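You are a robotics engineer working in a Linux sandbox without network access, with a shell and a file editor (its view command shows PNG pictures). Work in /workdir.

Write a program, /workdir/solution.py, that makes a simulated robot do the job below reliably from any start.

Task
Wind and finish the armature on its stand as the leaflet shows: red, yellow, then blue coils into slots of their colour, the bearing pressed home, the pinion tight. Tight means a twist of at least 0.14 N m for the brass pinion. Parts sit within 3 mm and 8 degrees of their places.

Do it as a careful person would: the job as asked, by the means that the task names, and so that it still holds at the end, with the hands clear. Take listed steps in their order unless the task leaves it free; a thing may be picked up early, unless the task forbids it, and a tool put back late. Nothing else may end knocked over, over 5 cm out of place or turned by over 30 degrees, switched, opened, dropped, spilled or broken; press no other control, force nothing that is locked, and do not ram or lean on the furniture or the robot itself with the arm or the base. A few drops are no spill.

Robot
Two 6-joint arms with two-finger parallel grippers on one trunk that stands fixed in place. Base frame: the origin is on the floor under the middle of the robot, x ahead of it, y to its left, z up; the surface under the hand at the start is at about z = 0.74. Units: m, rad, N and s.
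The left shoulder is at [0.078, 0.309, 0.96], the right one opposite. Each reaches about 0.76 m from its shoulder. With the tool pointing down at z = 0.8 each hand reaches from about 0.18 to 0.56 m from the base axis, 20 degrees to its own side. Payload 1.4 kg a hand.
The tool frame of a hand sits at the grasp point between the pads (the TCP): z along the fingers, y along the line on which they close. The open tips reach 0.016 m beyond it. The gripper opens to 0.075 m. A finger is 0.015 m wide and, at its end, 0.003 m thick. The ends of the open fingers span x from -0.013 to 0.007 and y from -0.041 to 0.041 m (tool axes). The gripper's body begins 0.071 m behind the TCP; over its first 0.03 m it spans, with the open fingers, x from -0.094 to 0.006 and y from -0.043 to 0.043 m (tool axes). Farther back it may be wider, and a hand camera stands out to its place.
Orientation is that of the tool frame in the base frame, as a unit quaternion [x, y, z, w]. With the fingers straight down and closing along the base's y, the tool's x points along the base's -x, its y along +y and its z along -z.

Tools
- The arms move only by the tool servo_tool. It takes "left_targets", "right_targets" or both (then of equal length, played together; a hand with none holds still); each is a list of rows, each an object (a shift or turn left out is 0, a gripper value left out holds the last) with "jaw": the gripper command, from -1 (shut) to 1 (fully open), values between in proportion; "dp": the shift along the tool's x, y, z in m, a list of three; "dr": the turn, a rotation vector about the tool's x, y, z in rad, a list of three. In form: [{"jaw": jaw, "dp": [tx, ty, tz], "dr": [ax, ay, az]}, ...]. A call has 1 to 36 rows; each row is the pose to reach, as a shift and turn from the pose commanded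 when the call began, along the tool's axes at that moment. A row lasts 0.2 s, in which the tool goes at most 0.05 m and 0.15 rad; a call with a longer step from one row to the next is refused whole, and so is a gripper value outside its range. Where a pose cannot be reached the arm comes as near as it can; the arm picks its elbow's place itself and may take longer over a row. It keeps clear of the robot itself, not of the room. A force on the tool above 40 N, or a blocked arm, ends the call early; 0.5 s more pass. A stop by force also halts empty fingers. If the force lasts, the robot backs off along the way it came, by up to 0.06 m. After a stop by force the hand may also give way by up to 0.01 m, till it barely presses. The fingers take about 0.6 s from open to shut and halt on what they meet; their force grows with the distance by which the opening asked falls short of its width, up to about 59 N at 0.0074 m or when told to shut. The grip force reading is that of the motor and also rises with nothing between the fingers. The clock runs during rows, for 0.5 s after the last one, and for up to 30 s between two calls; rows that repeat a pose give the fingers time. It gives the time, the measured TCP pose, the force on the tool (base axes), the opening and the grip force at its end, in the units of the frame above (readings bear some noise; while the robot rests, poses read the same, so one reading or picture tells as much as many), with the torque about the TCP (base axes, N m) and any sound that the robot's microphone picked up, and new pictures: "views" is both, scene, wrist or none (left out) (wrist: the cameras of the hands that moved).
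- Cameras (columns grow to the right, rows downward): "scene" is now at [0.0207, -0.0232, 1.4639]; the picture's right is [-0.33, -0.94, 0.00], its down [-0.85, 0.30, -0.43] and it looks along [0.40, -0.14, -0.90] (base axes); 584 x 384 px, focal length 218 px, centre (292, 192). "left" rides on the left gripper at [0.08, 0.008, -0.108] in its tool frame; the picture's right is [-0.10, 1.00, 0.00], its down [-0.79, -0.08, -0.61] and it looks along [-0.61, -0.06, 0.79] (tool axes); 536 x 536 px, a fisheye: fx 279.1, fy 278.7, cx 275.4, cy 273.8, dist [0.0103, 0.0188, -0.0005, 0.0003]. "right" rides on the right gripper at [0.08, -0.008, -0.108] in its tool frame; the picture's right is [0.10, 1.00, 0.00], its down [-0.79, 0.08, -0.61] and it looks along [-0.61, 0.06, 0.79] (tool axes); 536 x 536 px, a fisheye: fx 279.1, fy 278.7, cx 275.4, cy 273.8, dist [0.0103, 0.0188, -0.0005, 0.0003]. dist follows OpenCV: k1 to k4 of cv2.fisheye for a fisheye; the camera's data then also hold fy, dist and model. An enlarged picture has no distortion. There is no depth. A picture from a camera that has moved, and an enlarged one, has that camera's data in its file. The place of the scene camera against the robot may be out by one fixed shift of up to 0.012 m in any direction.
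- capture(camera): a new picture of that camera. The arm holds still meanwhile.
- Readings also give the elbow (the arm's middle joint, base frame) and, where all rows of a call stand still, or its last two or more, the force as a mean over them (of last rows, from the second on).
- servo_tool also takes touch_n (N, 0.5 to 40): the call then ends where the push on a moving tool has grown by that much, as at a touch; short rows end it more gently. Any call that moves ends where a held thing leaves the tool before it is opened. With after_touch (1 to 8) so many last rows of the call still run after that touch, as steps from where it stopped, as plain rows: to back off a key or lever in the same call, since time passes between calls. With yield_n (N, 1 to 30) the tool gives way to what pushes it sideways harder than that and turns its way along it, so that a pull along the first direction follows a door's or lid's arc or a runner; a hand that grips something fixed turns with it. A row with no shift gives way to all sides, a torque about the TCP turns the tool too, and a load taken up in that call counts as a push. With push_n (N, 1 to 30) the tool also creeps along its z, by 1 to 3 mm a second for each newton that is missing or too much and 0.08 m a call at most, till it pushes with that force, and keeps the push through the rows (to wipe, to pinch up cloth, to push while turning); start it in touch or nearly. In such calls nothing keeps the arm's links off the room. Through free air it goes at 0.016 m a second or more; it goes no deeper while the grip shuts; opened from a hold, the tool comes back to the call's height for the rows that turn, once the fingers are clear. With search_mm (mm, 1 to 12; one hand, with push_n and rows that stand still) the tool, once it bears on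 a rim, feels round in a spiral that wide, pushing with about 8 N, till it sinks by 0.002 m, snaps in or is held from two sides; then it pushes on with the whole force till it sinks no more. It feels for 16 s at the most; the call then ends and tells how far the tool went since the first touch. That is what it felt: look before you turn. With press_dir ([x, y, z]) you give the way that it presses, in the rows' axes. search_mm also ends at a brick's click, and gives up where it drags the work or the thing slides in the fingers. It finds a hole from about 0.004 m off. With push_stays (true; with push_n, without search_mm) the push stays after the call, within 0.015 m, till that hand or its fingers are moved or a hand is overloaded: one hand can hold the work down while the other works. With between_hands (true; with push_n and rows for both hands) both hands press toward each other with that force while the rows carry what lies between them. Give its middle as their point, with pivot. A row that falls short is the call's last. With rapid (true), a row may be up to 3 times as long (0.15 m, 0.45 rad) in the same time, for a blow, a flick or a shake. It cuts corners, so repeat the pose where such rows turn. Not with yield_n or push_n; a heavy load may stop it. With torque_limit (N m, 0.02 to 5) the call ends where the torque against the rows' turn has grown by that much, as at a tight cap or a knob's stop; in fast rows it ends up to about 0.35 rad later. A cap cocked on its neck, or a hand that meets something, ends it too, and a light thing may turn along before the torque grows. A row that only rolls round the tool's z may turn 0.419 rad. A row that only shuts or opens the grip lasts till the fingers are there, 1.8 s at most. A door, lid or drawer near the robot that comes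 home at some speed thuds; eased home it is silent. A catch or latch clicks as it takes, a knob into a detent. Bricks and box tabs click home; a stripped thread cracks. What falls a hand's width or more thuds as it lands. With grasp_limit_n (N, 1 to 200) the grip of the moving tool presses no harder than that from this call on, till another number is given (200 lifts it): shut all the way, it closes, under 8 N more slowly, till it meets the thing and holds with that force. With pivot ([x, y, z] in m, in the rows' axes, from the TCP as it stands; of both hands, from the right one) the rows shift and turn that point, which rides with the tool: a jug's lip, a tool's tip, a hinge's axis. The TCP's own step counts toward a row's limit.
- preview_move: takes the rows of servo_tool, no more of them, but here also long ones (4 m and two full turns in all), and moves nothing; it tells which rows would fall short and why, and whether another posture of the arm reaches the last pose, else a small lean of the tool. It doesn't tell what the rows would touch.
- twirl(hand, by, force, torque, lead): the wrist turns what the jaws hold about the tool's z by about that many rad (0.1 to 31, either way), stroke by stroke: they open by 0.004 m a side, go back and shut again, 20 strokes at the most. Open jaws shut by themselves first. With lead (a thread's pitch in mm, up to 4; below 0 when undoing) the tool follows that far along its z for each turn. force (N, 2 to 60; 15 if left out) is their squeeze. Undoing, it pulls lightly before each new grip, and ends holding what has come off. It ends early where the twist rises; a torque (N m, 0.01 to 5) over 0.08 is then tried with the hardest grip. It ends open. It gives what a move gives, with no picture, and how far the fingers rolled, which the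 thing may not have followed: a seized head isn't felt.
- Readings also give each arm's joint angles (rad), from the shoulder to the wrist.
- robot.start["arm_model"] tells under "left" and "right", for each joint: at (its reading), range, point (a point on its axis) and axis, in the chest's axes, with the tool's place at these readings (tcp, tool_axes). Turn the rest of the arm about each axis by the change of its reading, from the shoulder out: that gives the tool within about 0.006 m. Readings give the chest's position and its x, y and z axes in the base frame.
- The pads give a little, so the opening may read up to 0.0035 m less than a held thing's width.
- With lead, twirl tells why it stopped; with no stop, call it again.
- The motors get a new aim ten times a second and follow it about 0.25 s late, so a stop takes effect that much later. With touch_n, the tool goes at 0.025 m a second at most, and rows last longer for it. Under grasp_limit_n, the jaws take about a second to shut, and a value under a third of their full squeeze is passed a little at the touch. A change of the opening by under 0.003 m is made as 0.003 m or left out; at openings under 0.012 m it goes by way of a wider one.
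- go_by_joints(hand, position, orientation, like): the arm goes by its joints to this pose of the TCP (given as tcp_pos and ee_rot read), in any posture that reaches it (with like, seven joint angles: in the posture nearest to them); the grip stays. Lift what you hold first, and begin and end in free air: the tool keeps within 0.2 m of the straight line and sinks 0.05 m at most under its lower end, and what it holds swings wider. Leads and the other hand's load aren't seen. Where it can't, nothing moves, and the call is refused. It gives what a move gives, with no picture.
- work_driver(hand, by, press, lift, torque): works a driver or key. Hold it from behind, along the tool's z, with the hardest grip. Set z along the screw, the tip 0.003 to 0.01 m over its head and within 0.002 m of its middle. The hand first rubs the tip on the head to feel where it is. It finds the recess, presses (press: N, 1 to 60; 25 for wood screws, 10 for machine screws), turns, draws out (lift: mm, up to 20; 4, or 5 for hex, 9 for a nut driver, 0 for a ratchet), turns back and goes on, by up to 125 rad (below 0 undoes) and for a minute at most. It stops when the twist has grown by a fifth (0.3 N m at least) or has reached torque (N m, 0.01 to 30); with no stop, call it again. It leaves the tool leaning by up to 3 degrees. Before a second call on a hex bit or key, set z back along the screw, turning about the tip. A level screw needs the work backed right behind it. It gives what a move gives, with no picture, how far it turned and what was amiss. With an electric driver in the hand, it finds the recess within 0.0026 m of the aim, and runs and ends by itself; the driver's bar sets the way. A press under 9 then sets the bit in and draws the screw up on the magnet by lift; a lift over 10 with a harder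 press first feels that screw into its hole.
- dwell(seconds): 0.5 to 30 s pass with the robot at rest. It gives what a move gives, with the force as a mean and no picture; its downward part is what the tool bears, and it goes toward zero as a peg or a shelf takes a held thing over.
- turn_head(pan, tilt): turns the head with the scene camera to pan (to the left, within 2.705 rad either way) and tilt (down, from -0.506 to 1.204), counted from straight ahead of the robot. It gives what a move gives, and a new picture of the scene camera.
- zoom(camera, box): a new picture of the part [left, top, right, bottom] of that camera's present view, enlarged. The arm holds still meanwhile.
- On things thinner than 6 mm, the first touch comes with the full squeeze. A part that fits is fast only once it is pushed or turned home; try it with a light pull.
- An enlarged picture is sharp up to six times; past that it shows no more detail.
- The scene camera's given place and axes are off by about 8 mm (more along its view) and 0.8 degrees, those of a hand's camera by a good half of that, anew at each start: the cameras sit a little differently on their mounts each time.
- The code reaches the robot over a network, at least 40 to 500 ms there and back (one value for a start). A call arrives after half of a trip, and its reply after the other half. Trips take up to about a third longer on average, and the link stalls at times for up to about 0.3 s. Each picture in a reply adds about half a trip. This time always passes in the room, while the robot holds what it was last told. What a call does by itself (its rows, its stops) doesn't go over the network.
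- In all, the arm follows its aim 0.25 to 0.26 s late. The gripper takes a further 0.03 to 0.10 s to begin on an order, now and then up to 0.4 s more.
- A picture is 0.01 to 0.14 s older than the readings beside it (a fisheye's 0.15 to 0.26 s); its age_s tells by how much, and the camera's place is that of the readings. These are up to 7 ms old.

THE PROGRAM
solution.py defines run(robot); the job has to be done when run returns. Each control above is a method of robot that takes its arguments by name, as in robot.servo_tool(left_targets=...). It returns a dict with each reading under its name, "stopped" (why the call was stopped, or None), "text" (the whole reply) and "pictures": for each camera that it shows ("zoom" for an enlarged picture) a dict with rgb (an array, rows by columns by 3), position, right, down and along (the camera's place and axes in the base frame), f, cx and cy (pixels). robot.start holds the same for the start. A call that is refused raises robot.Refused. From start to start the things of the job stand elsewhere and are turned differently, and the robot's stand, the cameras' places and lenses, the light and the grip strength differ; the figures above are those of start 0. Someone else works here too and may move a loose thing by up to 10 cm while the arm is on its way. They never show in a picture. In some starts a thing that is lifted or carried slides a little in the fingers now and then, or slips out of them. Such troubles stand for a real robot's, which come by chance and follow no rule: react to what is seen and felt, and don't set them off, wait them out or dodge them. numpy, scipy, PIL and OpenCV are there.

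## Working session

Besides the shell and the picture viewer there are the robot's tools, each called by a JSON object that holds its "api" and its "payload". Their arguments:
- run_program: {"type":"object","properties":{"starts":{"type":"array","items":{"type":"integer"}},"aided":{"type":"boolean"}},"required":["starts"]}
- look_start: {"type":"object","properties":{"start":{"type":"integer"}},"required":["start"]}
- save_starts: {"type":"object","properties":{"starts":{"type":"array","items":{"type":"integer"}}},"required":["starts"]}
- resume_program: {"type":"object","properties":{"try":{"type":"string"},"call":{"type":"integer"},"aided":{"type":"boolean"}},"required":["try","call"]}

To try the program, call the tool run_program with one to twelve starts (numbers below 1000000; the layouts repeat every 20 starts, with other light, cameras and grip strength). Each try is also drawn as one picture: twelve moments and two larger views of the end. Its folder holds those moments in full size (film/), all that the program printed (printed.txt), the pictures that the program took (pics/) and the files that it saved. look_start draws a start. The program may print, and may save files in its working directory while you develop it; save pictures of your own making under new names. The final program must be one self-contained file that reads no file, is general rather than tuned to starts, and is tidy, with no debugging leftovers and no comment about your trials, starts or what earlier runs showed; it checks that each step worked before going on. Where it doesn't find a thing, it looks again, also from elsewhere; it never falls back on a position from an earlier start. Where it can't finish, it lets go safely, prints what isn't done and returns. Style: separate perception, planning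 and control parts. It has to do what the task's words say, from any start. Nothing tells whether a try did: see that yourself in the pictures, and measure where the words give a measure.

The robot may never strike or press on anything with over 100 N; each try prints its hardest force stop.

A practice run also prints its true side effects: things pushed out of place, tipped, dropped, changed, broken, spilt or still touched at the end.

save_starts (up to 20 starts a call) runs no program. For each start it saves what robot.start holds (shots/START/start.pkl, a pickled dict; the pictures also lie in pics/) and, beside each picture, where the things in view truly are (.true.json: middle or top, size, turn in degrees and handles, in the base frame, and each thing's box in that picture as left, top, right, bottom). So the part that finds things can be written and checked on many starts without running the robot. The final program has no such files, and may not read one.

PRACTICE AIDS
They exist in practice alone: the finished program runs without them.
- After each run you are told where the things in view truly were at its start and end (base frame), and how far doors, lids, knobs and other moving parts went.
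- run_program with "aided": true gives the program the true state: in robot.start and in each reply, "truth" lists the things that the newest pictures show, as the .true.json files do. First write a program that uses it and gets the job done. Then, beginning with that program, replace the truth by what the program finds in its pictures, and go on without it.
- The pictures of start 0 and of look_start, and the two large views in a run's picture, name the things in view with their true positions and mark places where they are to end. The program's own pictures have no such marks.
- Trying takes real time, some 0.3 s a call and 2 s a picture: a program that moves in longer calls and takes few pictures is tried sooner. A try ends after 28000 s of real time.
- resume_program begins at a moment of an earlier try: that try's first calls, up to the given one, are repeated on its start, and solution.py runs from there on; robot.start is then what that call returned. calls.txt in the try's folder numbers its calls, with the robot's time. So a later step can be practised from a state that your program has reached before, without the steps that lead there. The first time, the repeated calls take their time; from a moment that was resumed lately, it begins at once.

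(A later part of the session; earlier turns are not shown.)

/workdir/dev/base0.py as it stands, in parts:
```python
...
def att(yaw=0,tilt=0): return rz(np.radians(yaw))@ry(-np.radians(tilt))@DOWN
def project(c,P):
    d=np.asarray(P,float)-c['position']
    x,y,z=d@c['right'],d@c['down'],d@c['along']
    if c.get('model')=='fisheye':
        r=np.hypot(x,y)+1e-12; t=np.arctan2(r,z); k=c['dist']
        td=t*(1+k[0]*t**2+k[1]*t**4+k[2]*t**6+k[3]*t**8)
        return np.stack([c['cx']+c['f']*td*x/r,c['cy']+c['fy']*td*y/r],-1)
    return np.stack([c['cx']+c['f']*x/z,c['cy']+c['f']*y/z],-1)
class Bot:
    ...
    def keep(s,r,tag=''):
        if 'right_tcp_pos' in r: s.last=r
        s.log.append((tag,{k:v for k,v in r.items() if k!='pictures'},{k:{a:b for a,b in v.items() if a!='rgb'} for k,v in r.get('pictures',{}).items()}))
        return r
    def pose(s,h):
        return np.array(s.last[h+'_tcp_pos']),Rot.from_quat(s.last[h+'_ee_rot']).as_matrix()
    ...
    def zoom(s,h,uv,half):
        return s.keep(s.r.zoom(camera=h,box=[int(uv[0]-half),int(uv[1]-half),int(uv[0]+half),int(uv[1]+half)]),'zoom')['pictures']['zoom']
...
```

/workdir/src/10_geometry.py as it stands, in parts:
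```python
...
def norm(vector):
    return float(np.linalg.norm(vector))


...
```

View /workdir/view/a.png

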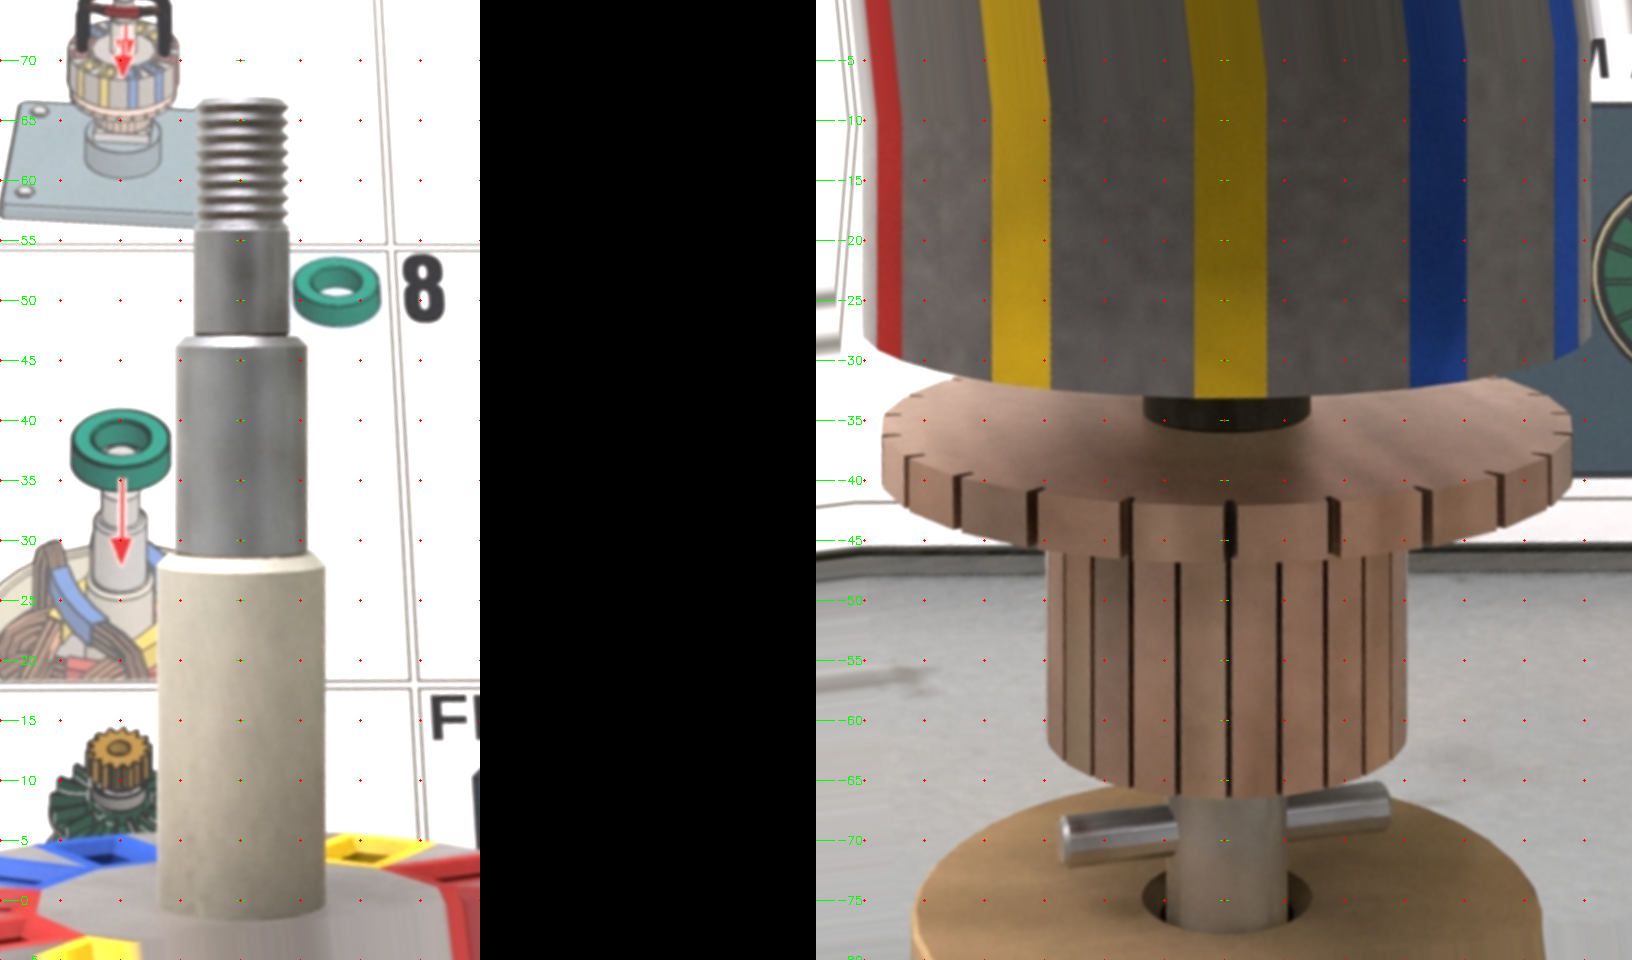

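```bash
cd /workdir; cat > dev/e3.py <<'E'
def run(robot):
    b=Bot(robot)
    h='right'
    cp,cR=b.pose(h); rec=[]
    def cmd(p,R,step=0.03,hold=0,tag='',**kw):
        nonlocal cp,cR
        dp=cR.T@(np.array(p)-cp); dr=Rot.from_matrix(cR.T@R).as_rotvec()
        n=int(max(1,np.ceil(np.linalg.norm(dp)/step),np.ceil(np.linalg.norm(dr)/0.1)))
        rows=[dict(dp=list(dp*min(1,(i+1)/n)),dr=list(dr*min(1,(i+1)/n))) for i in range(n+hold)]
        r=b.keep(robot.servo_tool(**{h+'_targets':rows},**kw)); cp,cR=np.array(p,float),R
        rec.append((tag,h,cp,cR,{k:v for k,v in r.items() if k!='pictures'}))
    def dwell(t):
        r=b.keep(robot.dwell(seconds=t)); rec.append(('dwell',h,cp,cR,dict(r)))
    def shot(P,half):
        c0=robot.start['pictures'][h]; p0=np.array(robot.start[h+'_tcp_pos']);R0=Rot.from_quat(robot.start[h+'_ee_rot']).as_matrix()
        p,R=b.pose(h); Q=R@R0.T
        c=dict(c0); c['position']=p+Q@(c0['position']-p0)
        for k in ('right','down','along'): c[k]=Q@c0[k]
        z=b.zoom(h,project(c,P),half); rec[-1][4]['pic']=z
    R=att(20,5); p=np.array([0.43,-0.105,0.86]); S=[0.45,-0.1,0.765]
    cmd(p,R,tag='go'); dwell(0.5); dwell(0.5); dwell(1); dwell(3); shot(S,110)
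    for ax in range(3):
        e=np.eye(3)[ax]
        for k,d in enumerate(list(range(2,13,2))+list(range(10,-13,-2))+list(range(-10,1,2))):
            cmd(p+e*d*1e-3,R,tag='ax%d %d'%(ax,d))
            if k%2: shot(S,110)
    for ax in range(3):
        e=np.eye(3)[ax]
        for k,d in enumerate([1,2,3,4,3,2,1,0,-1,-2,-3,-4,-3,-2,-1,0]):
            cmd(p,Rot.from_rotvec(e*np.radians(d)).as_matrix()@R,tag='rot%d %d'%(ax,d))
            if k%2: shot(S,110)
    pickle.dump(rec,open('rec.pkl','wb'))
E
cat dev/base0.py dev/e3.py > solution.py
```

```text
(no output)
```

{"api": "run_program", "payload": {"starts": [0,5]}}

```text
start 0: the program ran to its end; ended at 200 s after 186 calls; force stops 0; side effects: none; picture: runs/006_start0/film.png
truly, at the start (base frame, m): unwound core middle [0.53, -0.26, 0.828], turned -70.0 degrees; red sleeved coil middle [0.495, 0.038, 0.768], turned 0.0 degrees; red sleeved coil middle [0.495, 0.08, 0.768], turned 0.0 degrees; yellow sleeved coil middle [0.495, 0.122, 0.772], turned 0.0 degrees; yellow sleeved coil middle [0.495, 0.164, 0.772], turned 0.0 degrees; blue sleeved coil middle [0.495, 0.206, 0.776], turned 0.0 degrees; blue sleeved coil middle [0.495, 0.248, 0.776], turned 0.0 degrees; binding band middle [0.587, -0.376, 0.746], turned -82.0 degrees; shaft collar middle [0.541, -0.127, 0.744], turned -74.0 degrees; cooling fan middle [0.365, -0.255, 0.745], turned -73.0 degrees; ball bearing middle [0.405, -0.44, 0.744], turned -118.0 degrees; brass pinion middle [0.394, -0.352, 0.749], turned -117.0 degrees
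truly, at the end (base frame, m): unwound core middle [0.53, -0.26, 0.828], turned -70.0 degrees; red sleeved coil middle [0.495, 0.038, 0.768], turned 0.0 degrees; red sleeved coil middle [0.495, 0.08, 0.768], turned 0.0 degrees; yellow sleeved coil middle [0.495, 0.122, 0.772], turned 0.0 degrees; yellow sleeved coil middle [0.495, 0.164, 0.772], turned 0.0 degrees; blue sleeved coil middle [0.495, 0.206, 0.776], turned 0.0 degrees; blue sleeved coil middle [0.495, 0.248, 0.776], turned 0.0 degrees; binding band middle [0.587, -0.376, 0.746], turned -82.0 degrees; shaft collar middle [0.541, -0.127, 0.744], turned -74.0 degrees; cooling fan middle [0.365, -0.255, 0.745], turned -73.0 degrees; ball bearing middle [0.405, -0.44, 0.744], turned -118.0 degrees; brass pinion middle [0.394, -0.352, 0.749], turned -117.0 degrees; leaflet middle [0.801, -0.17, 0.873], turned -84.0 degrees

start 5: the program ran to its end; ended at 144 s after 186 calls; force stops 0; side effects: none; picture: runs/006_start5/film.png
truly, at the start (base frame, m): unwound core middle [0.53, -0.26, 0.828], turned -70.0 degrees; red sleeved coil middle [0.495, 0.038, 0.768], turned 0.0 degrees; red sleeved coil middle [0.495, 0.08, 0.768], turned 0.0 degrees; yellow sleeved coil middle [0.495, 0.122, 0.772], turned 0.0 degrees; yellow sleeved coil middle [0.495, 0.164, 0.772], turned 0.0 degrees; blue sleeved coil middle [0.495, 0.206, 0.776], turned 0.0 degrees; blue sleeved coil middle [0.495, 0.248, 0.776], turned 0.0 degrees; binding band middle [0.515, -0.349, 0.746], turned -82.0 degrees; shaft collar middle [0.564, -0.095, 0.744], turned -79.0 degrees; cooling fan middle [0.346, -0.284, 0.745], turned -125.0 degrees; ball bearing middle [0.494, -0.441, 0.744], turned -101.0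 degrees; brass pinion middle [0.637, -0.397, 0.749], turned -63.0 degrees
truly, at the end (base frame, m): unwound core middle [0.53, -0.26, 0.828], turned -70.0 degrees; red sleeved coil middle [0.495, 0.038, 0.768], turned 0.0 degrees; red sleeved coil middle [0.495, 0.08, 0.768], turned 0.0 degrees; yellow sleeved coil middle [0.495, 0.122, 0.772], turned 0.0 degrees; yellow sleeved coil middle [0.495, 0.164, 0.772], turned 0.0 degrees; blue sleeved coil middle [0.495, 0.206, 0.776], turned 0.0 degrees; blue sleeved coil middle [0.495, 0.248, 0.776], turned 0.0 degrees; binding band middle [0.515, -0.349, 0.746], turned -82.0 degrees; shaft collar middle [0.564, -0.095, 0.744], turned -79.0 degrees; cooling fan middle [0.346, -0.284, 0.745], turned -125.0 degrees; ball bearing middle [0.494, -0.441, 0.744], turned -101.0 degrees; brass pinion middle [0.637, -0.397, 0.749], turned -63.0 degrees; leaflet middle [0.778, -0.132, 0.873], turned -75.0 degrees
```

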